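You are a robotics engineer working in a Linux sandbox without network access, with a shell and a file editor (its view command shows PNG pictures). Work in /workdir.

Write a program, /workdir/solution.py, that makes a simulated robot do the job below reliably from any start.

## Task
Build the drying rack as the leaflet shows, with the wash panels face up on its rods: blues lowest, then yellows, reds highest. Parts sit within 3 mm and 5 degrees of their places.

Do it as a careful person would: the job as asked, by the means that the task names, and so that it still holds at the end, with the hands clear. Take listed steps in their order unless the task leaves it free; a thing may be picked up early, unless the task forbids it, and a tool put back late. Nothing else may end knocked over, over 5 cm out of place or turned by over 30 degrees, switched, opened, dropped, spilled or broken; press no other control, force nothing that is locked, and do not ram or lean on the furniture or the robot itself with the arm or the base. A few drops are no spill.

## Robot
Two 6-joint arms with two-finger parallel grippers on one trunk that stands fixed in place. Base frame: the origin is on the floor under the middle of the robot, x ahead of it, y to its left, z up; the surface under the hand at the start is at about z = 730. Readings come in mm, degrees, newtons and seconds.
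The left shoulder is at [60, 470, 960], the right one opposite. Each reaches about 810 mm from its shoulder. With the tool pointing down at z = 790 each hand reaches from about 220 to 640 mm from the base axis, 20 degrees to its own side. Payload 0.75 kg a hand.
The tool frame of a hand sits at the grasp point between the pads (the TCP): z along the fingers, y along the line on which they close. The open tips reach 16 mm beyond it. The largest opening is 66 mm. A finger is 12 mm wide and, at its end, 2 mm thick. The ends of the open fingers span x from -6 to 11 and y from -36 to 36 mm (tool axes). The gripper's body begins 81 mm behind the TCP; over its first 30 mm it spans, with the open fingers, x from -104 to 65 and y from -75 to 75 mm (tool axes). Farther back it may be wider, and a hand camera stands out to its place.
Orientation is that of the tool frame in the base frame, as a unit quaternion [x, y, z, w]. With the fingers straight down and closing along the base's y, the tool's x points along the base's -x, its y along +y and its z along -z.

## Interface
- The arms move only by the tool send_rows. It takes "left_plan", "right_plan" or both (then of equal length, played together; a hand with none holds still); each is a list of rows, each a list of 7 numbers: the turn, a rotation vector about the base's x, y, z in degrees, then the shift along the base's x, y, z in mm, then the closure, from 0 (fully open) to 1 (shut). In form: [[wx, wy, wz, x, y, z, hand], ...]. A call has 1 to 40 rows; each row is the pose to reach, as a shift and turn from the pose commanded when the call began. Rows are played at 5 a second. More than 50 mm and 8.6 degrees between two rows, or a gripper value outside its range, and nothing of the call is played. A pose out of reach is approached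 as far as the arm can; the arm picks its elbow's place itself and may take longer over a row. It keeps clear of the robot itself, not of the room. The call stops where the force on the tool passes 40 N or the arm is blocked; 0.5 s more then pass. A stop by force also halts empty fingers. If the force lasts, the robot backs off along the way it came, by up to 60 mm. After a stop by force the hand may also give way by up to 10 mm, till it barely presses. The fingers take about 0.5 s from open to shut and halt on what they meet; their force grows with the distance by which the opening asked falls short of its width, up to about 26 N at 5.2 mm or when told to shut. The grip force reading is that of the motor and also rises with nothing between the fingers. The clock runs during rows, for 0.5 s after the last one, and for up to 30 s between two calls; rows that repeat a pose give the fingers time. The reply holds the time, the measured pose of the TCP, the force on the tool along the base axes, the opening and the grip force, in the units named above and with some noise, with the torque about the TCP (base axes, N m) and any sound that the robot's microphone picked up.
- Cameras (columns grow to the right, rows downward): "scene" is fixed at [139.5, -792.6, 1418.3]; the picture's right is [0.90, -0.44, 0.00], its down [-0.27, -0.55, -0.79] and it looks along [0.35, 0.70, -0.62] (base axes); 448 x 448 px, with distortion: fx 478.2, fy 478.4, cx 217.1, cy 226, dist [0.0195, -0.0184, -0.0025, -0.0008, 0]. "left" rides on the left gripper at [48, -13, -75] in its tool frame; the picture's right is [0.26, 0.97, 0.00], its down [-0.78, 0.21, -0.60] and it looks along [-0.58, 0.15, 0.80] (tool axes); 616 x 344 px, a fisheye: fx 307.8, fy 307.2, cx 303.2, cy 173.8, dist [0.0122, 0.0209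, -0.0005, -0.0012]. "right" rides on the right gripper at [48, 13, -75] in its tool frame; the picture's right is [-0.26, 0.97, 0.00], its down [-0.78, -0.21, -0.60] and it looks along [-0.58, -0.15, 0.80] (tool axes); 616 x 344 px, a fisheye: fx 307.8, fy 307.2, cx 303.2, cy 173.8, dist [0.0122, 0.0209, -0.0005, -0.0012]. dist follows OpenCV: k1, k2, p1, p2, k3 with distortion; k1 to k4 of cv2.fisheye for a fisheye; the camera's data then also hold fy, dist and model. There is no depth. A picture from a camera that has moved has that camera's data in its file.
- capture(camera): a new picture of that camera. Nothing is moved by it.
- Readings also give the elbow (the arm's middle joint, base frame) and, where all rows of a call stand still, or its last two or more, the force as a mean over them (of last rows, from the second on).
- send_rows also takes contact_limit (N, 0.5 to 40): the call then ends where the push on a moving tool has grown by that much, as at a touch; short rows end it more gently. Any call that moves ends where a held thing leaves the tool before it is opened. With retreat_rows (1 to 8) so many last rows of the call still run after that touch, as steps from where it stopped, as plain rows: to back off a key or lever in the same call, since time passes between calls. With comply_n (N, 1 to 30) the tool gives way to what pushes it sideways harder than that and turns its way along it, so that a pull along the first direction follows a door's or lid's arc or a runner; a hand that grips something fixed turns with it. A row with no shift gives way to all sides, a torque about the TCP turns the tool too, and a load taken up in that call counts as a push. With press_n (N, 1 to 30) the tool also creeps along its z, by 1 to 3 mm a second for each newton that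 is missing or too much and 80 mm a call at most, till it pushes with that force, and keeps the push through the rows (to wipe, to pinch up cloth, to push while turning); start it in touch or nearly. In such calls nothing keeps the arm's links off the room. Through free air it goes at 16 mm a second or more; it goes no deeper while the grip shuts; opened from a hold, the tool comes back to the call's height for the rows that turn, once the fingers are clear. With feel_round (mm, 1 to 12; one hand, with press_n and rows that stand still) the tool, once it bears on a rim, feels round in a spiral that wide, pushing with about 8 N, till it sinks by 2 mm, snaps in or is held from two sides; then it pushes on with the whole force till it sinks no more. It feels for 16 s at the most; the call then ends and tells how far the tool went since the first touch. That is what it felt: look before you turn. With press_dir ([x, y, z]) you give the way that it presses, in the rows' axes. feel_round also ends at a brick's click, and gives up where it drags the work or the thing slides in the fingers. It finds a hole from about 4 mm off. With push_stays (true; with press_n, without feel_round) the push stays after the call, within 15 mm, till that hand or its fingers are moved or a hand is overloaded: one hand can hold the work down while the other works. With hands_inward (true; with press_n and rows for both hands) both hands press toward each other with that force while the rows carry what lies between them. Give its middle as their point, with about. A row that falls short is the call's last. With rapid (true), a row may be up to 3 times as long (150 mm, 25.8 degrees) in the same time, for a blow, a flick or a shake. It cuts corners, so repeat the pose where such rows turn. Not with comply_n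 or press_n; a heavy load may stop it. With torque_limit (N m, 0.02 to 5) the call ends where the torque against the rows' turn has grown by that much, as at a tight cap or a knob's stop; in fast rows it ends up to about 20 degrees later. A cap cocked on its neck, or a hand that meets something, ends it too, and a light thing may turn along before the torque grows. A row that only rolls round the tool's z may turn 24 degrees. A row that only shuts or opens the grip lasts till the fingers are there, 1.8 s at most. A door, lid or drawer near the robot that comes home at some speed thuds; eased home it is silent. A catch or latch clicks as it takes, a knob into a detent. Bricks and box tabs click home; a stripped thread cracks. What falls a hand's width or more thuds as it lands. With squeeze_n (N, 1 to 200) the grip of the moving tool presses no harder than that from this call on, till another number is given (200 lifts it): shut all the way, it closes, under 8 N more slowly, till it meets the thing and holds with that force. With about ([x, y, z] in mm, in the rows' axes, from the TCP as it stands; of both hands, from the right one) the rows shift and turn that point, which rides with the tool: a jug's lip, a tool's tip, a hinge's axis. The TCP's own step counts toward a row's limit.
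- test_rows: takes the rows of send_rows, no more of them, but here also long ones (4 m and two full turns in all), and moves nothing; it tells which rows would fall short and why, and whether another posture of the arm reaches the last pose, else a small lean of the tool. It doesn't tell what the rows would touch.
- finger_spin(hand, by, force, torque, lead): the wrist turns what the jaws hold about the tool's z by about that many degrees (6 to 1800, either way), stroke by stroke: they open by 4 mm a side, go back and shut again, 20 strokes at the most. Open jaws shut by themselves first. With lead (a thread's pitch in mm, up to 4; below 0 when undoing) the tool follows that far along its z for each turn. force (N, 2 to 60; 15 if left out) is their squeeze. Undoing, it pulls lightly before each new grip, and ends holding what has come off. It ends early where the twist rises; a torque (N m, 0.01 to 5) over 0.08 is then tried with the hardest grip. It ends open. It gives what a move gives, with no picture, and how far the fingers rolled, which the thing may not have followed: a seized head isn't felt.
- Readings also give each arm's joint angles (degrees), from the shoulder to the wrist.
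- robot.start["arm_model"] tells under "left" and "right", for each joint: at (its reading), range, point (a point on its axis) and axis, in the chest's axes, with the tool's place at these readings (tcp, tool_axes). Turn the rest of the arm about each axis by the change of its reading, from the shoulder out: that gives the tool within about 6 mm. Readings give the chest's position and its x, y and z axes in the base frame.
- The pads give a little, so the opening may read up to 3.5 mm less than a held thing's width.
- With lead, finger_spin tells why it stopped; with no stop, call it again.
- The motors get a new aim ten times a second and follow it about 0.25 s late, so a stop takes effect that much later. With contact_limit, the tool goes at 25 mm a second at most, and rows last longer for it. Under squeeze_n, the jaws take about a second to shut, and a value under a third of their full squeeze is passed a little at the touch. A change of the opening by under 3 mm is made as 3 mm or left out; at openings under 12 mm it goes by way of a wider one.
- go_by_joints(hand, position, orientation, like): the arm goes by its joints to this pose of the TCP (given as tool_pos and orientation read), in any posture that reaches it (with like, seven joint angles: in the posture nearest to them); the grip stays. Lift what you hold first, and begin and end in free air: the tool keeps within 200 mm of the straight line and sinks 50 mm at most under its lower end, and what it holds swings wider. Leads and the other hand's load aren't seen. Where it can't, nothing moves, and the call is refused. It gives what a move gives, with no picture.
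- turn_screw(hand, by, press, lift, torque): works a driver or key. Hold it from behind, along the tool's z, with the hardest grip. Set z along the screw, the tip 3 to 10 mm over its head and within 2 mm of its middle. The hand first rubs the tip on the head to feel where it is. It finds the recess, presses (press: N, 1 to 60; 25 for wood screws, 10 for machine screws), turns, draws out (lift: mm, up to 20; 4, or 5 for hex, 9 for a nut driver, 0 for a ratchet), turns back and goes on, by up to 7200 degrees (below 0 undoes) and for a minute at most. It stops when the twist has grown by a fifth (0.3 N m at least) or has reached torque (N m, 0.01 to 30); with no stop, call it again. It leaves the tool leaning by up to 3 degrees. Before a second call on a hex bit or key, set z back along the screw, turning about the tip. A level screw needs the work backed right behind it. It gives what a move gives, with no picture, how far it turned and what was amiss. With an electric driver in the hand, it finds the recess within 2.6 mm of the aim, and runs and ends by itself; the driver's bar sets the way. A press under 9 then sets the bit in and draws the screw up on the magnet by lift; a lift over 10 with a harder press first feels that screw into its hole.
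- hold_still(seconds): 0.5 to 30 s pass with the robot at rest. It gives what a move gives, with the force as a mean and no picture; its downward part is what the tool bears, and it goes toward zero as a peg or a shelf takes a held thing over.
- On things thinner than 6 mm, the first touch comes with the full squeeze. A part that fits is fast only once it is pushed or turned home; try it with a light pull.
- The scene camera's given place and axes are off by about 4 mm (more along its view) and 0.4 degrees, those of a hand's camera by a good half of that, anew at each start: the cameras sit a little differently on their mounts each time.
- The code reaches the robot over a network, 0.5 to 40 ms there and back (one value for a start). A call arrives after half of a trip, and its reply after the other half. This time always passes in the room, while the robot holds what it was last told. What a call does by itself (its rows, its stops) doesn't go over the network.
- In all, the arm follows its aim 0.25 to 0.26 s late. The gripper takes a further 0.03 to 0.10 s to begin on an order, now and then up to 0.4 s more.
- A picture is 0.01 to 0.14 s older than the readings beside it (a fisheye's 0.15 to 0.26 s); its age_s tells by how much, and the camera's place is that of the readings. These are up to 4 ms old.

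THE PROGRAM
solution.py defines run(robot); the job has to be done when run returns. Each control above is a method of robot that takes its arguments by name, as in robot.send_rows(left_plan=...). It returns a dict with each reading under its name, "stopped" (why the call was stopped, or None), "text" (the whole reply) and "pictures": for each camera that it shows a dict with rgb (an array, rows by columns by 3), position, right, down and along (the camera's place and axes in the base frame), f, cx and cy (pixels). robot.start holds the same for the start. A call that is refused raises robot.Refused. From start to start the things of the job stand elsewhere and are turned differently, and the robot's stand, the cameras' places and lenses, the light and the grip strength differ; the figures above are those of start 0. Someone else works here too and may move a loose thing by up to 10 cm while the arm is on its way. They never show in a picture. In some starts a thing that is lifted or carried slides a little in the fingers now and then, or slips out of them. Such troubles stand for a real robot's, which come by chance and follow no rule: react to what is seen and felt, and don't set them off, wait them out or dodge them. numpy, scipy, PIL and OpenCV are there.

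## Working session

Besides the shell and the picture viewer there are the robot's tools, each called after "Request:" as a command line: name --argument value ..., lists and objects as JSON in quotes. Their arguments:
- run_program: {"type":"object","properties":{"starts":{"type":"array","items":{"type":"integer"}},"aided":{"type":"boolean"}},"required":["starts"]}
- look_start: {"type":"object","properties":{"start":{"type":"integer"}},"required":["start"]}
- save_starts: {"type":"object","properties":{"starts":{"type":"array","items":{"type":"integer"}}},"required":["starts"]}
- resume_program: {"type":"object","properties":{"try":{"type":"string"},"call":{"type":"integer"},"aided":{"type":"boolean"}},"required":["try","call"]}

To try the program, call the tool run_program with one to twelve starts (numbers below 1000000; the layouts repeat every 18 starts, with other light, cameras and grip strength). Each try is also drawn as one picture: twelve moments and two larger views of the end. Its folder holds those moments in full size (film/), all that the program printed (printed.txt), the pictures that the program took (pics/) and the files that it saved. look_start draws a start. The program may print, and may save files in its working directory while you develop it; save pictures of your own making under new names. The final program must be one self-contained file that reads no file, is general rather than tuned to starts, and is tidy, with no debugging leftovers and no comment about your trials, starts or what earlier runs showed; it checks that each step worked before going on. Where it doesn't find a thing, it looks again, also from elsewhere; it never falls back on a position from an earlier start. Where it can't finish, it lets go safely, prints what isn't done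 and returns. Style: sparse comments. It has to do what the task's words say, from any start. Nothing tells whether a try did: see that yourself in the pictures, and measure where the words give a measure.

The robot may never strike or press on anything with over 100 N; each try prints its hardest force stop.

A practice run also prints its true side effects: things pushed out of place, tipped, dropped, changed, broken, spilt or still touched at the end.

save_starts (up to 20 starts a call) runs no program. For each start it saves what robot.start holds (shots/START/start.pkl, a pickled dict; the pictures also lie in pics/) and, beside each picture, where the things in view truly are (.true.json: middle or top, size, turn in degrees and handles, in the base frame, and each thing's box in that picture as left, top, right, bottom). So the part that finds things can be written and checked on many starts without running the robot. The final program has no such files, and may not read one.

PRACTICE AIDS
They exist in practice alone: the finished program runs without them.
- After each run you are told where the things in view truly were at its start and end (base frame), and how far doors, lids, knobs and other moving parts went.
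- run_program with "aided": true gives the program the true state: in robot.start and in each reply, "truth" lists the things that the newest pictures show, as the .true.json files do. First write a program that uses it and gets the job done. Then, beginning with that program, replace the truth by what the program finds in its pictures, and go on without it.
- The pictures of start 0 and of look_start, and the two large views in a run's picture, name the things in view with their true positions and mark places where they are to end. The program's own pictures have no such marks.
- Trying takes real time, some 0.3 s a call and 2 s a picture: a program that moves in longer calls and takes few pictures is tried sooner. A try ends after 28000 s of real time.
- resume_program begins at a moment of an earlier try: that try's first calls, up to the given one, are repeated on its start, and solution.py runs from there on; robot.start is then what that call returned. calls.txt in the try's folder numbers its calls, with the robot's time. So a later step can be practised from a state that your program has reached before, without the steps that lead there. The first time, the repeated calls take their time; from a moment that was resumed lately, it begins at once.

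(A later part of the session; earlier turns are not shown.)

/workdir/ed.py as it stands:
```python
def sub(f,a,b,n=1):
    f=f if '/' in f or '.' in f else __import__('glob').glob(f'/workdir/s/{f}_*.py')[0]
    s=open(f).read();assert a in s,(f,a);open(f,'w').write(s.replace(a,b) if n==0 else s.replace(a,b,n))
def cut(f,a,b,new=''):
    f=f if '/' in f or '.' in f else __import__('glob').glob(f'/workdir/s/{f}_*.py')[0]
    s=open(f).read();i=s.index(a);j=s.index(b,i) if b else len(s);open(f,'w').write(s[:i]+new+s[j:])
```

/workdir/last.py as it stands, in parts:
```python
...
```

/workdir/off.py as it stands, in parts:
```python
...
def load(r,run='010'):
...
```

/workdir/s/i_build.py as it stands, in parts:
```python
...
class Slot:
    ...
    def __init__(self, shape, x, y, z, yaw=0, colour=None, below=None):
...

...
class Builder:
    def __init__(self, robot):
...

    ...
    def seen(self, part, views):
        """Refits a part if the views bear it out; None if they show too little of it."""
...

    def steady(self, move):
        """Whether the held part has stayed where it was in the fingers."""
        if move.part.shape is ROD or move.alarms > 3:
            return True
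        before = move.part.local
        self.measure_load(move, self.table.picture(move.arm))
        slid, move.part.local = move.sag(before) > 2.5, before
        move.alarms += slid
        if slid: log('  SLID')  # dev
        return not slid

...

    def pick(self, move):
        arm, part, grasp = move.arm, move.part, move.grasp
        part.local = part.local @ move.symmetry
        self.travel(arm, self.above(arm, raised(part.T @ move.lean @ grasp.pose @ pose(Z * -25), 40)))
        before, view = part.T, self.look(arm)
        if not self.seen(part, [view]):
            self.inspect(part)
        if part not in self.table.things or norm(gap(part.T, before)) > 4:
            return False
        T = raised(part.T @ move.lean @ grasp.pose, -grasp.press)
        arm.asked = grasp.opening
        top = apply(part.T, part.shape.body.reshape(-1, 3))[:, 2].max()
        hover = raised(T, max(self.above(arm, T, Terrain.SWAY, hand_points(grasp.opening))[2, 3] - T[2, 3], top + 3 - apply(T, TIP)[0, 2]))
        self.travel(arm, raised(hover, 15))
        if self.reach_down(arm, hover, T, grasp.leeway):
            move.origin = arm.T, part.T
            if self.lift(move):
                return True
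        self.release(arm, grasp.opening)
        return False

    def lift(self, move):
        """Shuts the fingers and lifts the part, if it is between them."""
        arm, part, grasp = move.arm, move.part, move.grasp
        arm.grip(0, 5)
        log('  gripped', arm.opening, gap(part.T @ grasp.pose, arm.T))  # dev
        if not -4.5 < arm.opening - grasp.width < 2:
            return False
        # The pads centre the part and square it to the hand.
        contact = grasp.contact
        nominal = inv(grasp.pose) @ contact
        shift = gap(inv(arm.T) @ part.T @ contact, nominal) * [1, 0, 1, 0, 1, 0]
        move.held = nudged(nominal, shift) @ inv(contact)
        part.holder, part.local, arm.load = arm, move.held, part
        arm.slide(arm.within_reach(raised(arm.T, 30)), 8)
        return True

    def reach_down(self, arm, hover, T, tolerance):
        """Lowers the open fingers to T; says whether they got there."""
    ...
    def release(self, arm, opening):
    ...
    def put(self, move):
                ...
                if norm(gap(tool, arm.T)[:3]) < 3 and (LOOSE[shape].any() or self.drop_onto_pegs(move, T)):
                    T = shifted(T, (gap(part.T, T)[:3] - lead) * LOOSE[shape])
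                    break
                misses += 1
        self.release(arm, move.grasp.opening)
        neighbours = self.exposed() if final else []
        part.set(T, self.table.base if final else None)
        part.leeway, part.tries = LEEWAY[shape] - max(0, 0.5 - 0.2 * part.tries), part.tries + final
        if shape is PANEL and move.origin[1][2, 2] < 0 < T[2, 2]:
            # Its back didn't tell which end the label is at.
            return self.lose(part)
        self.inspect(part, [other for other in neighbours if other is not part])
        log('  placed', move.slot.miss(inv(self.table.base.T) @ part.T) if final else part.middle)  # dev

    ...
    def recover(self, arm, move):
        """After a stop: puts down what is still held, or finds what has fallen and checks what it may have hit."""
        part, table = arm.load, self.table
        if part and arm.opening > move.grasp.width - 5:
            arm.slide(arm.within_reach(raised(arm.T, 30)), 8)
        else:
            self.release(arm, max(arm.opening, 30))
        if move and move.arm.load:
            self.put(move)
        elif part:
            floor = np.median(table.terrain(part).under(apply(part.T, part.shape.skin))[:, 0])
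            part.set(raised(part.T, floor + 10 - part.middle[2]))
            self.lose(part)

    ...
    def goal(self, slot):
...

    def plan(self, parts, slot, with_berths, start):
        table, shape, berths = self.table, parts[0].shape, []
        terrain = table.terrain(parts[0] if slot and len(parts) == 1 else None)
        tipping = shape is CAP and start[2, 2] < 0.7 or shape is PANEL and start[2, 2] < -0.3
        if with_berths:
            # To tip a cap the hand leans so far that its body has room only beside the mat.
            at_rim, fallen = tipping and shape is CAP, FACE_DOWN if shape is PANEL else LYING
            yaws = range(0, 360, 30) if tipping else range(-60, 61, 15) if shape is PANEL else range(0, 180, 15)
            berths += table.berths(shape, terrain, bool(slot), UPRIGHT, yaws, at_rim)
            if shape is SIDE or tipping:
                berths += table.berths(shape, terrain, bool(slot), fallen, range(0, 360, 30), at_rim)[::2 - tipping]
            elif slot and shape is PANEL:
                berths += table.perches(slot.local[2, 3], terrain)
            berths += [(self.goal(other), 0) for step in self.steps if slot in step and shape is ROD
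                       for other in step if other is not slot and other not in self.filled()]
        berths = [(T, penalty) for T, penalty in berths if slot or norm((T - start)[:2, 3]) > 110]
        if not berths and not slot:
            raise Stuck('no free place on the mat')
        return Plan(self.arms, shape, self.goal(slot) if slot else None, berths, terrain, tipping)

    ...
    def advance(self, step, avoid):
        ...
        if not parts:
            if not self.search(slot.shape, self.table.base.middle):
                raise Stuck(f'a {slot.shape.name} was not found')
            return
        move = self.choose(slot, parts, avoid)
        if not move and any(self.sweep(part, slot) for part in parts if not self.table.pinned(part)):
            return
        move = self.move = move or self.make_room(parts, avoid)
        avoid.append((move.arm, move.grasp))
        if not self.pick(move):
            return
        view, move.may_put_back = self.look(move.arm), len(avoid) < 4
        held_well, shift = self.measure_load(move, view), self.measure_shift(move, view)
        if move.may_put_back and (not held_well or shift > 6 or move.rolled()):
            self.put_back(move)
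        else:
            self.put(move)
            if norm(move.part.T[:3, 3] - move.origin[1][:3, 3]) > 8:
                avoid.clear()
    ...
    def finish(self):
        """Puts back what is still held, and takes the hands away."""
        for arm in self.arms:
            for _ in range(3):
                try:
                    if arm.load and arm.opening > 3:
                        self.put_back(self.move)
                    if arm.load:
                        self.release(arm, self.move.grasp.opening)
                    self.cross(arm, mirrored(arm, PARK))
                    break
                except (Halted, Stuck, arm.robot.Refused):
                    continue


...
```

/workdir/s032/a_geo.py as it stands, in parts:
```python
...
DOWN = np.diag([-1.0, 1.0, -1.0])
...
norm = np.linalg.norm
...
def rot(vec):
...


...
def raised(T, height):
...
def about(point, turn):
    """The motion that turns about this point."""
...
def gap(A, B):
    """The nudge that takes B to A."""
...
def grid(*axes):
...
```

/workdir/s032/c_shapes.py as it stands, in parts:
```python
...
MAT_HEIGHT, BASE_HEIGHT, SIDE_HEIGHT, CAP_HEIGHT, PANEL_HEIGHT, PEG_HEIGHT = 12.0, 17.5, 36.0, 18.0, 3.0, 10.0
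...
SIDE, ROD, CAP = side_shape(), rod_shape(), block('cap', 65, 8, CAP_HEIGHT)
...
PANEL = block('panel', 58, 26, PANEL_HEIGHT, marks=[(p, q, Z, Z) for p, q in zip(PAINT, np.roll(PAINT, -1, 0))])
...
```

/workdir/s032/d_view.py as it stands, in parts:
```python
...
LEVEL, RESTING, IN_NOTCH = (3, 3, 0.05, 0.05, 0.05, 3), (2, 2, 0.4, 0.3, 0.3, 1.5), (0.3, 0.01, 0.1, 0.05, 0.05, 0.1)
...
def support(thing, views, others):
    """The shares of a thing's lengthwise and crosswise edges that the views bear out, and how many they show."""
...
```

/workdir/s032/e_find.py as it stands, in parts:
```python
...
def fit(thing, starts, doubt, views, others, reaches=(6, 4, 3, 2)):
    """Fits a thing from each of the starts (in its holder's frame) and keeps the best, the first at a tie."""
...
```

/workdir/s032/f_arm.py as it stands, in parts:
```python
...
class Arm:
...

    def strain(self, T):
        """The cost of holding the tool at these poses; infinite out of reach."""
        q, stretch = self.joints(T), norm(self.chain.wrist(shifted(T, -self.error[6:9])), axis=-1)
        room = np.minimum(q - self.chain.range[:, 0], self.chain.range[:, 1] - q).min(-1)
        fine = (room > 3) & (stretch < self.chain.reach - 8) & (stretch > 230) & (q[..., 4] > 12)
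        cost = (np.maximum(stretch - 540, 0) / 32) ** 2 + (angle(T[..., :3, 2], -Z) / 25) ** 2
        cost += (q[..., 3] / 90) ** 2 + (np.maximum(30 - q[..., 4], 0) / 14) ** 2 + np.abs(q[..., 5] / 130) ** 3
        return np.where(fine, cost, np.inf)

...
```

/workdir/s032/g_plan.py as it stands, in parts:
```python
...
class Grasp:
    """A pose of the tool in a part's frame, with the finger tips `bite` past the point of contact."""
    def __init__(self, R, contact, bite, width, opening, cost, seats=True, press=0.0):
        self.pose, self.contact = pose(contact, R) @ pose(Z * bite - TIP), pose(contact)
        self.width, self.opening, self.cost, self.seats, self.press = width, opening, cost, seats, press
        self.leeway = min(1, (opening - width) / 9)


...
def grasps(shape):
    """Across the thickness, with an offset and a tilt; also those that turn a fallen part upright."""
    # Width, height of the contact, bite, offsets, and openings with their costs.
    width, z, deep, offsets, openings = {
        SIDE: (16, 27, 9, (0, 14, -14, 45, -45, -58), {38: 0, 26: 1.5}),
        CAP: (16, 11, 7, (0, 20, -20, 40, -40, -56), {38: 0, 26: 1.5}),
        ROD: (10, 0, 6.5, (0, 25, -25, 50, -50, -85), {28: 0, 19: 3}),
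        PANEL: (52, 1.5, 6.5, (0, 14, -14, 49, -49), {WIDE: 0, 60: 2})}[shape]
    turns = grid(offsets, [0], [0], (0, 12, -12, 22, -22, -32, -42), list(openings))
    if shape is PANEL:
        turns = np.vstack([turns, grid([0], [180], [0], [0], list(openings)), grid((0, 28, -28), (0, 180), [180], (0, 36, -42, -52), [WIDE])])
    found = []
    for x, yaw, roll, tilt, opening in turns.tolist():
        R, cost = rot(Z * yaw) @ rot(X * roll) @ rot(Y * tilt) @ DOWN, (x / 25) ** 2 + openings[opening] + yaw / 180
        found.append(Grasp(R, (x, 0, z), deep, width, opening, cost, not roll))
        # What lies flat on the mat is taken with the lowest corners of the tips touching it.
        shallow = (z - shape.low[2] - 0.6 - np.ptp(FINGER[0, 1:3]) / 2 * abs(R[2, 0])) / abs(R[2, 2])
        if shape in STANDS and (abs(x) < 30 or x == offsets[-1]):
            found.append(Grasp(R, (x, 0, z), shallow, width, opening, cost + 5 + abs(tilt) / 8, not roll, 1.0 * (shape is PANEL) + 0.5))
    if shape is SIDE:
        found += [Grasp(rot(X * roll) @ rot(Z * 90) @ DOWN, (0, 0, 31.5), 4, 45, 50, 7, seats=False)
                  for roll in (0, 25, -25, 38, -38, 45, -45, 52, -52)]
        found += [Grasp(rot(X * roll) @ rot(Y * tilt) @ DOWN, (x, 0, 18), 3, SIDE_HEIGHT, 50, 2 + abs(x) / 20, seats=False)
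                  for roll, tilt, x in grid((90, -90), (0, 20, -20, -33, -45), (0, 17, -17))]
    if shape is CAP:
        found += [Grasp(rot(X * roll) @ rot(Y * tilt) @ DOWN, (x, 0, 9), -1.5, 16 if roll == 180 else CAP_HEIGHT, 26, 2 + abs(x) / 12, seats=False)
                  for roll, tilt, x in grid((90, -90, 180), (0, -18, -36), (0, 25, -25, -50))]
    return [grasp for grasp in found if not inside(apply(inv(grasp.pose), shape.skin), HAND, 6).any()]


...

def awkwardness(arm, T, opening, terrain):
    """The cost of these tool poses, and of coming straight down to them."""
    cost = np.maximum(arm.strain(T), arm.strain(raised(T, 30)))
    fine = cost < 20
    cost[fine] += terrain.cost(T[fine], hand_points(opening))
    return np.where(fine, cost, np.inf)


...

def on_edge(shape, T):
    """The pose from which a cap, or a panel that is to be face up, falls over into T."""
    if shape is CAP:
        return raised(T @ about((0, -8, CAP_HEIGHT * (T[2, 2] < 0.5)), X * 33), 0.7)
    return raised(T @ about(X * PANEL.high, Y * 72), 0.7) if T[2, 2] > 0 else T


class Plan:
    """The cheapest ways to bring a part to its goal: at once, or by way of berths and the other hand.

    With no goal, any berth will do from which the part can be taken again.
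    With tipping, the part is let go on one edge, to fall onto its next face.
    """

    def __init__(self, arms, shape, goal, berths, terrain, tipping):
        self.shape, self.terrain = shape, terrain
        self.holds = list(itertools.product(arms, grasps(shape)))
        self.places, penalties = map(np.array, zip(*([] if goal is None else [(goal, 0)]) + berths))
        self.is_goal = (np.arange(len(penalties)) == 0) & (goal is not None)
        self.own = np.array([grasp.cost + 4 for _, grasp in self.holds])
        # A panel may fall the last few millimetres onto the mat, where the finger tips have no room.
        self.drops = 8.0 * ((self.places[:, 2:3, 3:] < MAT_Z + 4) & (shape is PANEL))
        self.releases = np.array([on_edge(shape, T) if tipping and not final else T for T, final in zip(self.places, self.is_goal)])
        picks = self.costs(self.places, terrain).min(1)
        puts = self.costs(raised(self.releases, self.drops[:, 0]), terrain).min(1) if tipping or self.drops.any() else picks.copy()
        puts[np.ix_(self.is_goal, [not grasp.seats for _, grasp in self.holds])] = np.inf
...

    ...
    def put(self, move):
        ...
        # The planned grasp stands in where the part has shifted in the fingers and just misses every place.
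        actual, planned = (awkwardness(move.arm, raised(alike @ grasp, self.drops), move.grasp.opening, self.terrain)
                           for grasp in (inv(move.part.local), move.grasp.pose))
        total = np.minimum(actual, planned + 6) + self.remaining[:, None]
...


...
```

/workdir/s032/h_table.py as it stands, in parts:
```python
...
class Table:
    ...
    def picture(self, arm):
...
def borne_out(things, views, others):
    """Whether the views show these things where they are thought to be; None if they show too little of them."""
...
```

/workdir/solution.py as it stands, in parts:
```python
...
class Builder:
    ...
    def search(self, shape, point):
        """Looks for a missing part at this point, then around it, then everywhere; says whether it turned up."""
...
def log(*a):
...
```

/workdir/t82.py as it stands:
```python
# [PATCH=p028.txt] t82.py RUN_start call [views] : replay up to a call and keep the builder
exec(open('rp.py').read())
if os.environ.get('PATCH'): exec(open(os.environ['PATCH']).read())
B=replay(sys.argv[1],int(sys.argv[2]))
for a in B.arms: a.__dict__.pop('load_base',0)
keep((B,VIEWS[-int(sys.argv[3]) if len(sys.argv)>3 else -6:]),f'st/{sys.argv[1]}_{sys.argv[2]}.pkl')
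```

```bash
cd /workdir; python sm.py 032; grep -v -E ' settle | look | down ' runs/032_start97/log.txt | tail -32 | cut -c1-170
```

```text
start101 lS<0.6,-0.1 DROP@87 search@90 DROP@112 search@115 rS>1.0,0.2 fR<0.1,-0.3 nR<0.1,-1.0 lP>0.9,-0.8 rP>0.9,0.8 lS<0.2,0.5 rS<* rS>0.4,-0.6 fR<-0.2,-2.0 push-2.0>-1.0 nR<0.0,-1.2 DROP@460 search@463 lP>0.4,-0.1 rP>-0.2,-0.2 lS<0.0,0.6 rS<* rS>0.4,-0.5 fR<-0.0,-1.2 nR<-0.1,-1.8 push-1.8>0.5 lP>0.1,-1.6 rP>0.7,-0.6 lC<0.6,0.3 rC>0.2,-0.6 
start102 lS<0.3,0.2 rS<* rS>0.5,-1.3 fR>0.0,0.5 nR>-0.1,0.8 lP>* lP<0.6,-0.1 rP>0.4,0.0 lS<0.3,0.4 DROP@308 search@311 rS<* rS>0.6,-0.1 DROP@382 search@385 fR<-0.2,-3.0 push-3.0>1.5 nR<-0.0,-0.2 lP>* lP>1.3,0.2 rP>0.2,-0.3 lS<0.3,0.9 rS<* rS>1.3,-0.9 fR<-0.1,-0.3 nR<0.0,-2.2 push-2.2>-1.0 lP>* lP<0.7,0.4 rP>-0.3,0.6 lC<0.0,0.7 search@889 rC>1.3,-0.8 
start103 lS<-0.2,-0.2 rS<* rS>-0.0,0.4 fR<0.0,-0.5 nR<0.1,-0.5 lP>-0.2,0.1 rP>-1.7,0.2 lS<-0.1,0.2 rS<* rS>-0.3,0.0 fR<-0.0,0.0 nR<-0.1,-0.5 lP>* lP>-0.9,-0.4 rP>-0.5,-0.0 lS<-0.4,0.1 rS<* rS>-0.3,0.2 fR<-0.1,-0.5 nR<-0.6,-1.8 push-1.8>0.8 lP>-0.3,-0.1 rP>-0.6,0.1 lC<-0.1,-0.4 rC>-0.4,0.2 
start104 lS<0.0,0.3 amiss@88 rS<* rS>0.2,-0.4 fR<-0.1,1.0 nR<-0.1,-0.5 lP>* lP<0.6,-0.7 rP>0.9,-0.1 lS<0.1,0.9 rS<* rS>0.6,-0.2 fR<-0.1,-1.5 nR<-0.0,-0.7 lP>* lP<0.2,-1.0 rP>0.4,-0.2 lS<0.6,0.8 rS<* rS>1.1,-0.3 fR<-0.1,-0.2 nR<-0.5,-2.0 push-2.0>0.3 lP>* lP<0.5,-1.2 rP>-0.0,-1.0 lC<0.8,1.2 rC>1.3,0.2 
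start105 lS<0.6,-0.2 rS<-0.1,-0.5 fR<-0.1,-0.7 nR<0.0,-0.3 lP>* lP<1.3,-0.3 rP>1.2,1.1 lS<0.4,-0.1 rS<* rS>0.6,0.2 fR<-0.1,-1.0 nR<-0.2,0.3 lP>* lP<2.1,0.2 lP<0.6,-1.1 rP>1.0,-0.6 lS<0.0,0.5 rS<* rS>0.8,-0.3x2 fR<-0.2,-1.2 nR<-0.2,-1.0 lP>* lP<1.3,0.3 rP>-0.6,-0.9 lC<0.2,0.2 rC>0.6,0.6x3 push-2.5>-0.3 
start106 lS<1.0,-0.1 rS<* rS>0.4,-0.1 fR>-0.1,0.8 nR>0.1,0.0 lP>-0.2,-0.1 amiss@393 amiss@407 rP>0.7,-1.1 lS<1.6,0.4 rS<* rS>0.8,-0.4 fR<* fR>0.0,3.8 push3.8>3.0 push3.0>2.5 push2.5 amiss@615 amiss@629 amiss@643>0.0 nR<0.0,0.7 lP>* lP>-0.3,0.5 rP>0.1,-0.5 lS<1.0,0.9 rS<* rS>0.5,-0.2 fR<* fR>* fR>* fR>0.1,1.5 nR<0.2,0.5 lP>* lP>0.6,-0.6 rP>0.2,-0.5 lC<1.1,0.4 amiss@1160 rC>1.0,0.1 
start108 DROP@72 search@75 lS<0.3,-0.1 rS<* rS>-0.0,-0.0x2 fR>0.0,0.5 nR>0.0,1.5 lP>0.6,0.4 rP>0.2,1.2 lS<0.1,0.2 rS<* DROP@347 search@350 rS<* rS>0.9,0.1 fR<-0.0,-0.0 nR<0.0,-2.2 push-2.2>-0.7 lP>* lP>0.4,-0.9 rP>0.9,0.0 lS<* lS<0.1,0.2 rS<* rS>0.9,0.0 fR<-0.1,-0.5 nR<0.1,-1.3 lP>* lP>-0.2,0.4 rP>0.5,-0.2 lC<-0.5,0.2 rC>1.0,0.1 
start109 lS<0.8,0.0x5 rS<* rS>0.2,-0.3 fR>-0.2,0.0 nR>-0.0,1.2 lP>0.6,-0.3 rP>0.6,0.4 lS<0.1,0.2 rS<* rS>0.3,-0.5 fR<* fR>-0.7,3.3 push3.3>2.5 push2.5>0.3 nR<-0.1,1.0 lP>* lP>0.9,-0.0 rP>1.4,-0.2 lS<0.5,0.3 rS<* rS>-0.0,-0.4 fR<* fR>* fR>* fR>-0.1,0.5 nR<* nR>-0.2,1.3 lP>* lP>0.6,0.9 rP>-0.1,0.3 lC<0.9,0.3 rC>0.1,-0.4 
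start110 lS<0.1,-0.2 DROP@89 search@92 rS<* rS>0.5,-1.5 fR<0.0,-0.2 nR<0.0,-1.0 lP>* lP<1.5,-0.6 rP>0.4,-0.5 lS<-0.5,0.4 rS<* rS>0.9,0.1 DROP@429 search@432 fR<-0.1,1.0 nR<-0.2,-1.8 push-1.8>-0.0 DROP@520 search@523 lP>* lP<1.9,0.4 rP>0.7,-0.2 lS<0.2,-0.1 DROP@673 search@676 rS<* rS>1.2,-0.6 fR<-0.2,-0.3 nR<-0.1,-0.7 lP>* lP<0.0,-0.4 rP>1.1,-0.3 lC<0.3,0.1 rC>1.8,-0.9 
start97 lS<0.1,0.1 rS<-0.4,-0.3 fR<0.2,-0.3 DROP@144 search@147 nR<-0.2,-0.0 lP>* lP<-0.1,0.2 rP>1.2,0.4 lS<0.0,0.3 rS<-0.2,0.1 fR<-0.0,1.5 nR<0.0,0.5 lP>* lP<1.0,-0.9 push2.5>0.5 rP>-0.2,-0.6 lS<0.2,0.2 rS<0.2,0.5 fR<-0.0,-0.7 nR<-0.0,0.5 lP>* lP<-0.6,-1.5 amiss@697 search@707 INF Stopped: a panel is out of reach. Not in place: the right ro
start98 lS<0.1,-0.1 rS<* rS>0.6,-0.4 fR>0.1,-0.8 nR>-0.1,-0.0 lP>0.4,-0.4 push-2.5>-1.8 rP>0.1,-0.0 lS<-0.3,0.1 rS<* rS>0.6,-0.1 fR<-0.2,0.5 nR<0.0,-0.7 lP>* lP>1.4,-1.0 rP>0.0,-0.7 lS<0.6,0.1 rS<* rS>1.1,-0.5 fR<-0.1,1.0 nR<-0.3,-1.2 lP>0.7,-0.2 rP>-0.9,-0.6 lC<0.6,-0.0x4 search@737 lC<0.8,-0.1 rC>1.3,-0.7 
start99 lS<-0.1,-0.1 rS<* DROP@114 search@117 rS>0.2,-0.0 fR>-0.0,-0.5 nR>0.1,-0.5 lP>-0.3,-0.5 rP>0.5,0.3 lS<-0.3,0.3 rS<* rS>1.7,-0.5 fR<-0.0,-1.0 nR<-0.0,0.5 lP>* lP>-0.5,-0.2 rP>0.4,0.0 lS<-0.9,0.6 rS<* rS>1.1,-0.6 DROP@653 search@656 amiss@679 fR<-0.3,0.5 nR<0.0,1.0 lP>0.4,-0.3 rP>0.3,-0.3 lC<-0.7,0.6 rC>0.7,-0.2 
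681   placed [-0.6 -1.5  0.2 -0.1  0.   0.4]
681 plan the right rose panel, 124 mm up 14.3 True right from [ 313.8 -144.9  753.5] grasp [ -2.8   0.   11.6   0.  -32.    0. ] 60.0
684   seen panel True [96.1 96.2] [74. 24.] [ 0.   0.   0.1 -0.  -0.1 -0.1] [ 313.8 -144.8  752. ]
688   gripped 3.5 [-5.2 20.5  2.8  2.5  0.2  3.1]
691 plan the right rose panel, 124 mm up 14.3 True right from [ 313.8 -144.8  753.5] grasp [-15.    0.   11.9   0.  -22.    0. ] 66.0
693   seen panel False [7.6 7.7] [90. 24.] [ 0.4  1.2 -0.1  0.   0.  -0.5] [ 314.2 -143.6  751.9]
695   seen panel False [21.3 18. ] [106.  48.] [-2.6  3.7  0.2 -0.  -0.1  0.3] [ 311.3 -141.1  752.2]
697 base amiss
705   seen panel False [40.  14.3] [133.  40.] [-1.4 -0.1  0.   0.  -0.   0.1] [ 312.5 -144.9  752.1]
707   seen panel False [25.2  6.6] [268.  89.] [ 2.9  0.1 -0.4  0.   0.   0.3] [ 316.7 -144.7  751.7]
707 search panel [ 313.8 -144.8  753.5]
714   found panel [68.8 95.9] 82.4 [ 319.3 -166.6  767.8] [ 0. -1.  0.] True sure
714 panel rose 346.6 [ 319.3 -166.6  767.8]
716   seen panel True [72.7 89.9] [427. 136.] [ 0.1 -0.   0.  -0.1 -0.   0. ] [ 319.4 -165.2  767.9]
716   seen cap True [98.2 89.2] [215.  72.] [-0.   0.2 -0.1  0.1 -0.1 -0. ] [337.5 -26.7 741.9]
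716 plan the right rose panel, 124 mm up inf False left from [ 319.4 -166.7  768.2] grasp [ 3.   0.  11.5  0.   0.   0. ] 66.0
716 sweep inf 0
716 Traceback (most recent call last):
  File "solution.py", line 1999, in run
    builder.build()
    ~~~~~~~~~~~~~^^
  File "solution.py", line 1973, in build
    self.advance(step, avoid)
    ~~~~~~~~~~~~^^^^^^^^^^^^^
  File "solution.py", line 1947, in advance
    move = self.move = move or self.make_room(parts, avoid)
                               ~~~~~~~~~~~~~~^^^^^^^^^^^^^^
  File "solution.py", line 1925, in make_room
    raise Stuck(f'a {parts[0].shape.name} is out of reach')
<run_path>.Stuck: a panel is out of reach

718 cpu 194.5
```

View /workdir/runs/032_start97/film.png

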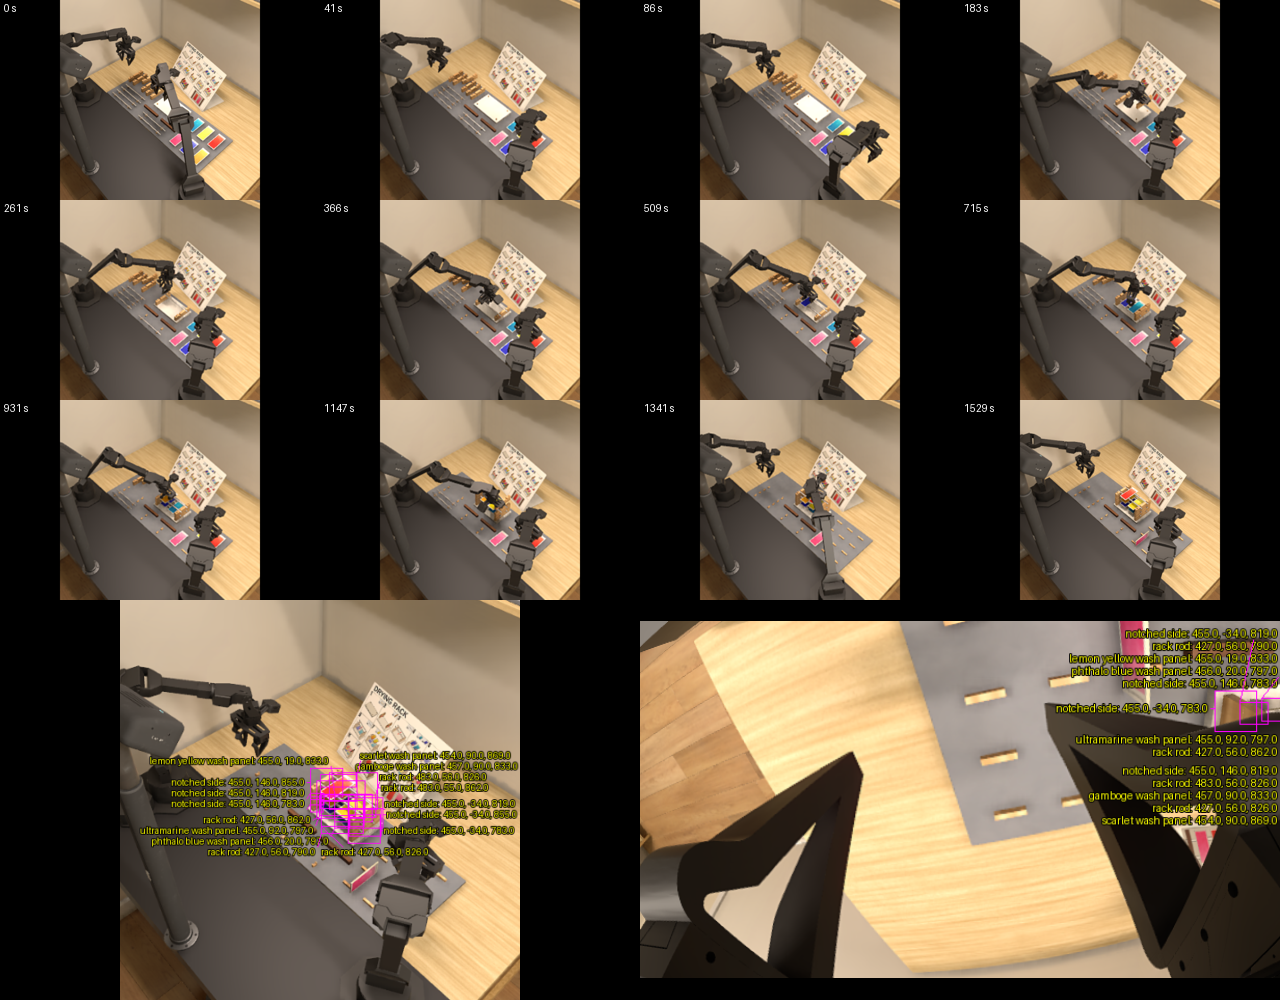

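```bash
cd /workdir && awk '$1>=681 && $1<=693' runs/032_start97/log.txt | cut -c1-170; cat > t98.py <<'E'
import pickle,numpy as np,sys
np.set_printoptions(precision=1,suppress=True,linewidth=200)
st,R=pickle.load(open(f'runs/{sys.argv[1]}/rec.pkl','rb'))
a=sys.argv[4]
for i in range(int(sys.argv[2]),int(sys.argv[3])):
    n,k,o=R[i]
    print(i+1,n,len(k.get(a+'_plan',[])),np.array(o.get(a+'_tool_pos',0)),o.get(a+'_opening'),o.get(a+'_grip_force'),np.array(o.get(a+'_force',0)),o.get('stopped'))
E
python t98.py 032_start97 681 692 right; python last.py 2 032_start97:684 032_start97:693 032_start97:707 032_start97:716
```

```text
681   look 219 left [ 0.2 -0.4  0.2  0.   0.1  0. ] [ 0.5 -0.5 -0.2] m94/34 b92/51 p75/66 p85/120 p76/95 p65/78 s63/40 s62/75 s81/150 s75/67 s79/34 r113/44 r40/35 r108/42
681   seen rod True [125.1  95.5] [116.  48.] [ 0.1 -0.2 -0.  -0.  -0.   0. ] [-28.    0.2 119.5]
681   placed [-0.6 -1.5  0.2 -0.1  0.   0.4]
681 plan the right rose panel, 124 mm up 14.3 True right from [ 313.8 -144.9  753.5] grasp [ -2.8   0.   11.6   0.  -32.    0. ] 60.0
684   look 220 right [-0.1 -0.2  0.7 -0.1  0.  -0. ] [-1.5  0.  -0.2] m94/35 b94/52 p97/98 c63/120
684   seen panel True [96.1 96.2] [74. 24.] [ 0.   0.   0.1 -0.  -0.1 -0.1] [ 313.8 -144.8  752. ]
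686   settle [-0.2 -0.8 -1.8 -0.1  0.2  0.5]
687   down [ 0.2 -1.4 -1.   0.   0.2 -0.4]
688   gripped 3.5 [-5.2 20.5  2.8  2.5  0.2  3.1]
691 plan the right rose panel, 124 mm up 14.3 True right from [ 313.8 -144.8  753.5] grasp [-15.    0.   11.9   0.  -22.    0. ] 66.0
693   look 221 right [-0.1 -0.3  0.9 -0.1  0.   0. ] [-0.8 -0.   0.1] m95/43 p3/114 c71/21 c91/97
693   seen panel False [7.6 7.7] [90. 24.] [ 0.4  1.2 -0.1  0.   0.  -0.5] [ 314.2 -143.6  751.9]
682 send_rows 0 [ 298.8 -332.2  978.8] 65.8 0.0 [0.5 0.3 0.2] None
683 send_rows 19 [ 300.2 -148.1  822.3] 65.8 0.0 [0.1 0.4 1.4] None
684 capture 0 0 None None 0 None
685 send_rows 6 [ 314.4 -144.5  792.8] 60.0 0.0 [-0.1  1.   0.7] None
686 send_rows 11 [ 313.4 -143.4  781.2] 60.0 0.2 [-0.8 -1.7  1.6] None
687 send_rows 4 [ 313.  -142.7  764.7] 60.0 0.8 [-0.4 -0.8  1. ] None
688 send_rows 5 [ 318.4 -164.6  761.1] 3.5 25.8 [ -6.  -17.6  11.7] None
689 send_rows 4 [ 311.  -143.3  762.9] 60.0 0.1 [ 0.  -0.7  0.3] None
690 send_rows 5 [ 310.5 -145.8  790.2] 60.0 0.0 [ 1.9  1.6 -2.5] None
691 send_rows 5 [ 311.5 -143.7  813.6] 60.0 0.0 [ 0.4  0.5 -1.5] None
692 send_rows 7 [ 291.7 -145.   826.8] 66.1 0.0 [-1.4  0.  -1.7] None
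```

View /workdir/v/a.png

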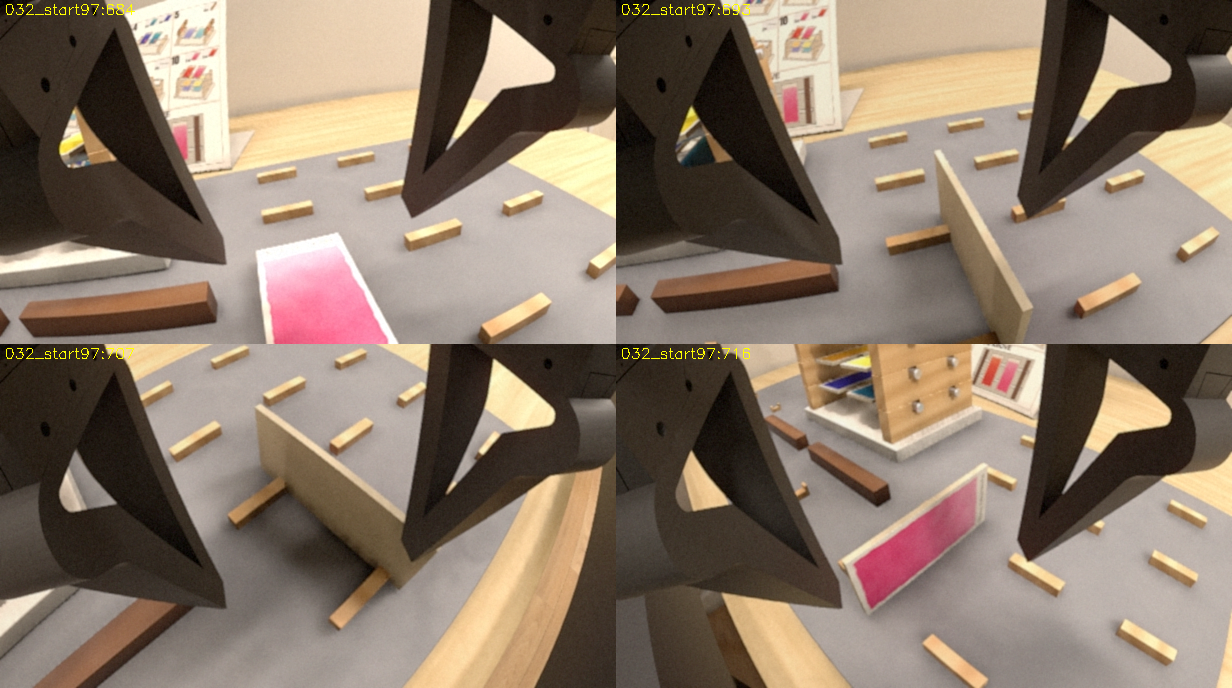

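```bash
cd /workdir && ls -l --time-style=full-iso runs/032_start97/film.png runs/032_start110/film.png runs/032_start103/film.png solution.py | cut -c25-; cat > t99.py <<'E'
# picks that went wrong after the look
import glob,re,sys
for f in sorted(glob.glob('runs/02[467]_*/log.txt')+glob.glob('runs/03[2-9]_*/log.txt')):
    L=open(f).read().splitlines();plan=None;out=[]
    for i,l in enumerate(L):
        w=l.split()
        if len(w)<2: continue
        if w[1]=='plan': plan=re.search(r'side|rod|panel|cap|None',l).group(0);first=True
        elif w[1]=='seen' and plan and first:
            first=False
            if w[3]=='False': out.append(f'{plan}@{w[0]}:moved-before-look')
        elif w[1]=='gripped':
            first=False;o=float(w[2])
            exp={'side':(15.2,35,44),'rod':(9,),'panel':(51,),'cap':(15.2,17.1),'None':(15.2,9,51)}[plan]
            if min(abs(o-e) for e in exp)>2.5: out.append(f'{plan}@{w[0]}:grip{o}')
        elif w[1]=='scan' and abs(float(w[2]))>6 and float(w[3])>9: out.append(f'{plan}@{w[0]}:shift{w[2]}')
        elif w[1]=='down':
            v=[float(x) for x in re.findall(r'-?\d+\.?\d*',l)[1:4]]
            if v[2]<-4: out.append(f'{plan}@{w[0]}:blocked{v[2]}')
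    if out: print(f[5:-8],*out)
E
python t99.py | cut -c1-200
```

```text
 1073527 1970-01-01 00:00:00.000000000 +0000 runs/032_start103/film.png
 1143175 1970-01-01 00:00:00.000000000 +0000 runs/032_start110/film.png
 1164237 1970-01-01 00:00:00.000000000 +0000 runs/032_start97/film.png
  108177 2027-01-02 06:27:29.937078361 +0000 solution.py
024_start55 side@538:blocked-15.0
024_start56 side@527:blocked-6.8 side@536:blocked-6.9 side@542:blocked-6.6 cap@768:grip0.0 cap@773:moved-before-look
024_start58 panel@876:moved-before-look
024_start59 cap@992:moved-before-look None@1554:moved-before-look
024_start65 rod@144:blocked-4.1 cap@1670:moved-before-look
026_start76 side@120:blocked-4.9 panel@540:moved-before-look
026_start77 panel@463:shift11.6
026_start78 cap@810:grip0.0 cap@815:moved-before-look
026_start83 panel@208:blocked-4.2 cap@629:grip0.0 cap@634:moved-before-look
027_start107 side@687:blocked-7.6 panel@839:shift7.0 panel@885:blocked-4.6
027_start87 panel@778:blocked-4.2 panel@789:blocked-6.1 cap@858:moved-before-look
027_start91 rod@209:blocked-7.2
027_start92 side@647:moved-before-look side@665:moved-before-look side@683:moved-before-look side@701:moved-before-look side@719:moved-before-look side@737:moved-before-look side@753:moved-before-look
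027_start94 side@205:blocked-5.0 rod@883:blocked-4.1
027_start95 cap@856:grip0.0 cap@861:moved-before-look
032_start101 panel@235:blocked-5.2
032_start102 panel@778:blocked-4.6 cap@878:grip0.0 cap@883:moved-before-look
032_start105 panel@696:blocked-5.9
032_start106 side@139:blocked-11.6
032_start108 side@87:moved-before-look
032_start109 side@186:blocked-11.5 rod@568:blocked-5.6
032_start110 panel@294:blocked-4.3 side@649:blocked-7.5 side@652:blocked-7.3 side@657:blocked-7.1 side@660:blocked-6.9
032_start97 panel@688:grip3.5 panel@693:moved-before-look
032_start98 cap@673:shift-86.0
```

```bash
cd /workdir && grep -E ' plan | to | placed|amiss|push|search' runs/032_start106/log.txt | awk '$1>=330 && $1<=1010' | cut -c1-150
```

```text
334   placed [-0.2 -0.1  0.   0.1  0.1 -0.1]
334 plan the right phthalo panel, 52 mm up 11.7 True right from [ 616.4 -240.2  753.5] grasp [ -2.8   0.   11.6   0.  -32.    0. ] 66.0
345   to True 5.0 [604.1 -74.8 794.6]
347   to True 5.1 [604.4 -75.2 794.6]
349   to True 5.1 [604.4 -75.2 794.6]
360 plan the right phthalo panel, 52 mm up 13.7 True right from [ 617.7 -237.9  753.8] grasp [ -2.8   0.   11.6   0.  -32.    0. ] 60.0
369   to True 5.0 [603.9 -75.2 794.6]
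371   to True 4.9 [604.3 -76.6 794.6]
393 base amiss
407 base amiss
416   placed [ 0.7 -1.1  0.3  0.1  0.  -0.2]
416 plan the left side, 54 mm up 13.5 True left from [622.1 172.2 760.2] grasp [-46.4   0.   35.    0.  -32.    0. ] 38.0
425   to True 3.7 [604.4  48.  795.7]
427   to True 3.7 [603.8  49.  795.8]
448   placed [ 1.6  0.4 -0.2 -0.1  0.  -0.1]
448 plan the right side, 54 mm up 18.4 False left from [621.  316.5 760. ] grasp [-12.6   0.   35.    0.  -12.    0. ] 38.0
457   to False 12.8 [417.6 -34.8 742. ]
459   to False 12.6 [417.6 -34.8 742. ]
471   placed [418.1 -35.  760.1]
471 plan the right side, 54 mm up 7.7 True right from [418.1 -35.  760.1] grasp [-14.    0.   35.1   0.  -22.    0. ] 38.0
481   to True 2.0 [ 602.7 -130.9  795.7]
483   to True 2.0 [ 604.5 -130.4  795.7]
502   placed [ 0.8 -0.4 -0.1 -0.  -0.1 -0.1]
502 plan the far rod, 84 mm up 20.2 False left from [515.5 243.9 753.5] grasp [-24.1   0.   10.4   0.  -12.    0. ] 28.0
511   to False 16.6 [398.5 -42.  753.5]
513   to False 16.5 [398.5 -42.  753.5]
525   placed [397.8 -39.1 753.4]
525 plan the far rod, 84 mm up 11.8 True right from [397.8 -39.1 753.4] grasp [-26.    0.   10.4   0.  -22.    0. ] 28.0
533   to True 4.9 [629.4 -39.  825.8]
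535   to True 5.1 [631.4 -39.3 825.8]
553   placed [ 0.   3.8  0.   0.   0.  -0.1]
553 push the far rod, 84 mm up 3.8 5.4 left
561   pushed 56.6 56.3 [-0.2  3.6 -2.3  0.5  0.5 -0.1]
576 push the far rod, 84 mm up 3.0 5.4 left
584   pushed 56.0 56.0 [-1.4  4.3 -4.5  0.5  0.4  0.1]
599 push the far rod, 84 mm up 2.5 5.4 left
606   pushed 57.3 57.4 [-0.9  1.2 -3.  -0.1  0.4  0.2]
615 base amiss
629 base amiss
643 base amiss
652 plan the near rod, 84 mm up 13.3 True left from [475.6 243.6 753.5] grasp [-27.8   0.   10.1   0.  -32.    0. ] 28.0
663   to True 4.6 [575.1 -40.  825.7]
665   to True 4.7 [576.4 -42.2 825.7]
678   placed [ 0.   0.7  0.   0.   0.  -0. ]
678 plan the left gamboge panel, 88 mm up 29.6 False right from [ 465.4 -411.   753.6] grasp [ 3.   0.  11.5  0.   0.   0. ] 66.0
689   to False 25.4 [ 464.8 -326.2  752.1]
691   to False 26.2 [ 464.8 -326.2  752.1]
703   placed [ 464.5 -326.2  753.7]
703 plan the left gamboge panel, 88 mm up 25.2 True right from [ 464.5 -326.2  753.7] grasp [-53.5   0.   10.9   0.  -42.    0. ] 66.0
711   to True 6.0 [600.3  -2.3 830.8]
713   to True 6.1 [603.4  -5.1 830.8]
739   placed [-0.3  0.5  0.2  0.2 -0.   0.2]
739 plan the right lemon panel, 88 mm up 12.6 True right from [ 616.9 -325.1  753.5] grasp [ -2.8   0.   11.6   0.  -32.    0. ] 66.0
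749   to True 5.3 [604.1 -75.  830.6]
751   to True 5.2 [604.1 -76.8 830.6]
771   placed [ 0.1 -0.5  0.6  0.1 -0.3 -0.1]
771 plan the left side, 90 mm up 15.0 True left from [629.9 218.6 760. ] grasp [ -2.8   0.   34.6   0.  -42.    0. ] 38.0
779   to True 5.9 [602.8  49.5 831.9]
781   to True 6.1 [602.9  49.1 832. ]
798   placed [ 1.   0.9 -0.2 -0.   0.2  0.1]
798 plan the right side, 90 mm up 18.2 False left from [621.4 268.5 760. ] grasp [-12.6   0.   35.    0.  -12.    0. ] 38.0
807   to False 13.3 [417.6 -34.8 742. ]
809   to False 13.2 [417.6 -34.8 742. ]
821   placed [419.  -35.8 760.1]
821 plan the right side, 90 mm up 8.2 True right from [419.  -35.8 760.1] grasp [-14.    0.   35.1   0.  -22.    0. ] 38.0
831   to True 2.5 [ 603.2 -131.6  831.5]
833   to True 2.5 [ 604.4 -131.5  831.5]
855   placed [ 0.5 -0.2  0.  -0.  -0.1 -0.8]
855 plan the far rod, 120 mm up 21.5 False left from [435.9 243.1 753.5] grasp [-24.1   0.   10.4   0.  -12.    0. ] 28.0
863   to False 14.9 [398.5 -42.  753.5]
865   to False 14.9 [398.5 -42.  753.5]
877   placed [397.8 -40.4 753.4]
877 plan the far rod, 120 mm up 13.2 True right from [397.8 -40.4 753.4] grasp [31.5  0.   8.1  0.  22.   0. ] 28.0
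885   to True 5.8 [630.5 -41.2 861.8]
887   to False 16.7 [438.1 -41.3 753.5]
900   placed [437.7 -40.6 753.5]
900 plan the far rod, 120 mm up 13.3 True right from [437.7 -40.6 753.5] grasp [31.5  0.   8.1  0.  22.   0. ] 28.0
915   to True 5.7 [631.2 -41.5 861.8]
917   to False 16.7 [438.1 -41.3 753.5]
930   placed [437.9 -40.9 753.5]
930 plan the far rod, 120 mm up 15.0 True right from [437.9 -40.9 753.5] grasp [-51.    0.   10.4   0.  -22.    0. ] 28.0
940   to True 5.1 [630.  -39.8 861.8]
942   to True 5.2 [631.2 -39.2 861.8]
955   placed [ 0.1  1.5  0.  -0.   0.   0. ]
955 plan the near rod, 120 mm up 14.2 True left from [396.4 243.2 753.5] grasp [-27.8   0.   10.1   0.  -32.    0. ] 28.0
964   to True 4.9 [575.2 -39.8 861.8]
966   to True 5.2 [576.1 -41.7 861.8]
983   placed [ 0.2  0.5  0.   0.   0.  -0. ]
983 plan the left scarlet panel, 124 mm up 30.2 False right from [ 617.7 -409.9  753.5] grasp [-13.1   0.   11.9   0.  -12.    0. ] 66.0
991   to False 24.6 [ 616.4 -240.2  752. ]
993   to False 24.5 [ 616.4 -240.2  752. ]
1005   placed [ 616.6 -240.3  753.5]
1005 plan the left scarlet panel, 124 mm up 23.0 True right from [ 616.6 -240.3  753.5] grasp [-53.5   0.   10.9   0.  -42.    0. ] 66.0
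```

```bash
cd /workdir && grep -E ' plan | to | placed|gripped|search' runs/029_start207/log.txt | cut -c1-150; cat > e24.py <<'E'
from ed import *
# panel on its long edge
sub('g',"""    if shape is CAP:
        found += [Grasp(rot(X * roll) @ rot(Y * tilt) @ DOWN, (x, 0, 9)""","""    if shape is PANEL:
        found += [Grasp(rot(X * 90 * edge) @ rot(Y * tilt) @ DOWN, (x, -22 * edge, 1.5), 10, PANEL_HEIGHT, 26, 2 + abs(x) / 12, seats=False)
                  for edge, tilt, x in grid((1, -1), (0, 18, -18), (0, 25, -25))]
    if shape is CAP:
        found += [Grasp(rot(X * roll) @ rot(Y * tilt) @ DOWN, (x, 0, 9)""")
sub('g',"""        self.leeway = min(1, (opening - width) / 9)
""","""        self.leeway, self.least = min(1, (opening - width) / 9), max(width - 4.5, 1)
""")
cut('g','def on_edge','class Plan','''def on_edge(shape, T, start):
    """The pose from which a cap, or a panel that is to be face up, falls over into T."""
    if shape is CAP:
        turn = about((0, -8, CAP_HEIGHT * (T[2, 2] < 0.5)), X * 33)
    elif abs(start[2, 1]) > 0.7:
        turn = about(Y * PANEL.low * np.sign(start[2, 1]), X * 34 * np.sign(start[2, 1]))
    else:
        turn = about(X * PANEL.high, Y * 72)
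    return raised(T @ turn, 0.7) if shape is CAP or T[2, 2] > 0 else T


''')
sub('g',"def __init__(self, arms, shape, goal, berths, terrain, tipping):","def __init__(self, arms, shape, start, goal, berths, terrain, tipping):")
sub('g',"""        self.releases = np.array([on_edge(shape, T) if tipping and not final else T for T, final in zip(self.places, self.is_goal)])
""","""        self.releases = np.array([on_edge(shape, T, start) if tipping and not final else T
                                  for T, final in zip(self.places, self.is_goal)])
""")
sub('i',"Plan(self.arms, shape, self.goal(slot)","Plan(self.arms, shape, start, self.goal(slot)")
sub('i',"shape is PANEL and start[2, 2] < -0.3","shape is PANEL and (start[2, 2] < -0.3 or abs(start[2, 1]) > 0.7)")
sub('i',"if not -4.5 < arm.opening - grasp.width < 2:","if not grasp.least < arm.opening < grasp.width + 2:")
sub('i',"if part and arm.opening > move.grasp.width - 5:","if part and arm.opening > move.grasp.least:")
sub('i',"if arm.load and arm.opening > 3:","if arm.load and arm.opening > self.move.grasp.least:")
sub('i',"move.origin[1][2, 2] < 0 < T[2, 2]:","move.origin[1][2, 2] < 0.5 < T[2, 2] and not final:")
# hysteresis of the reach
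sub('f',"def strain(self, T):","def strain(self, T, spare=8):")
sub('f',"(stretch < self.chain.reach - 8)","(stretch < self.chain.reach - spare)")
sub('g',"def awkwardness(arm, T, opening, terrain):","def awkwardness(arm, T, opening, terrain, spare=8):")
sub('g',"arm.strain(raised(T, 30)))","arm.strain(raised(T, 30), spare))")
sub('g',"move.grasp.opening, self.terrain)\n","move.grasp.opening, self.terrain, 5)\n")
# last look before shutting
sub('i',"""    def pick(self, move):
        arm, part, grasp = move.arm, move.part, move.grasp
        part.local = part.local @ move.symmetry
""","""    def pick(self, move, wary=True):
        arm, part, grasp = move.arm, move.part, move.grasp
""")
sub('i',"""        if self.reach_down(arm, hover, T, grasp.leeway):
            move.origin = arm.T, part.T
            if self.lift(move):
                return True
        self.release(arm, grasp.opening)
        return False
""","""        reached = self.reach_down(arm, hover, T, grasp.leeway)
        disturbed = reached and wary and not self.in_place(move)
        move.origin = arm.T, part.T
        if reached and not disturbed and self.lift(move):
            return True
        self.release(arm, grasp.opening)
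        return disturbed and self.pick(move, False)
""")
sub('i',"""        avoid.append((move.arm, move.grasp))
""","""        avoid.append((move.arm, move.grasp))
        move.part.local = move.part.local @ move.symmetry
""")
sub('i',"""    def steady(self, move):""",'''    def in_place(self, move):
        """Whether the part between the open fingers still lies as it was last seen."""
        part, view, things, start = move.part, self.table.picture(move.arm), self.table.things, move.part.local
        view.slack = move.arm.slack
        fit(part, [start], RESTING, [view], things, (7, 5, 4, 3, 2))
        there = borne_out([part], [view], things) is not False and norm(gap(part.local, start)) < 5
        log('  between', part.shape.name, there, 100 * support(part, [view], things)[0], support(part, [view], things)[1], gap(part.local, start))  # dev
        part.local = start
        return there

    def steady(self, move):''')
E
python e24.py && export OMP_NUM_THREADS=1 && (SRC=s032 timeout 560 python t82.py 032_start97 716 2>&1 | tail -3); ls st | grep 032
```

```text
0 plan the left ultramarine panel, 52 mm up 37.7 False right from [ 388.  -192.1  760.3] grasp [-39.9  -0.  -16.2 168.   -0.  -64.5] 66.0
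6   gripped 50.8 [-0.3 -2.   1.7 -0.2  0.2 -0.3]
8   to False 17.1 [438.4 128.2 742. ]
11   to False 17.4 [438.4 128.2 742. ]
21 search panel [438.4 128.2 743.5]
38 plan the left ultramarine panel, 52 mm up 21.4 True left from [435.2 127.4 744.5] grasp [ 10.    0.   19.5   0.  -22.    0. ] 66.0
50   gripped 50.8 [-0.7 -1.8  2.2 -0.   0.4 -0.2]
52   to True 4.0 [453.6  -9.4 794.4]
54   to True 4.1 [454.3  -9.5 794.5]
69   placed [ 0.7 -0.2  0.1 -0.1 -0.   0.2]
ended Stuck('a panel is out of reach')
032_start97_716.pkl
```

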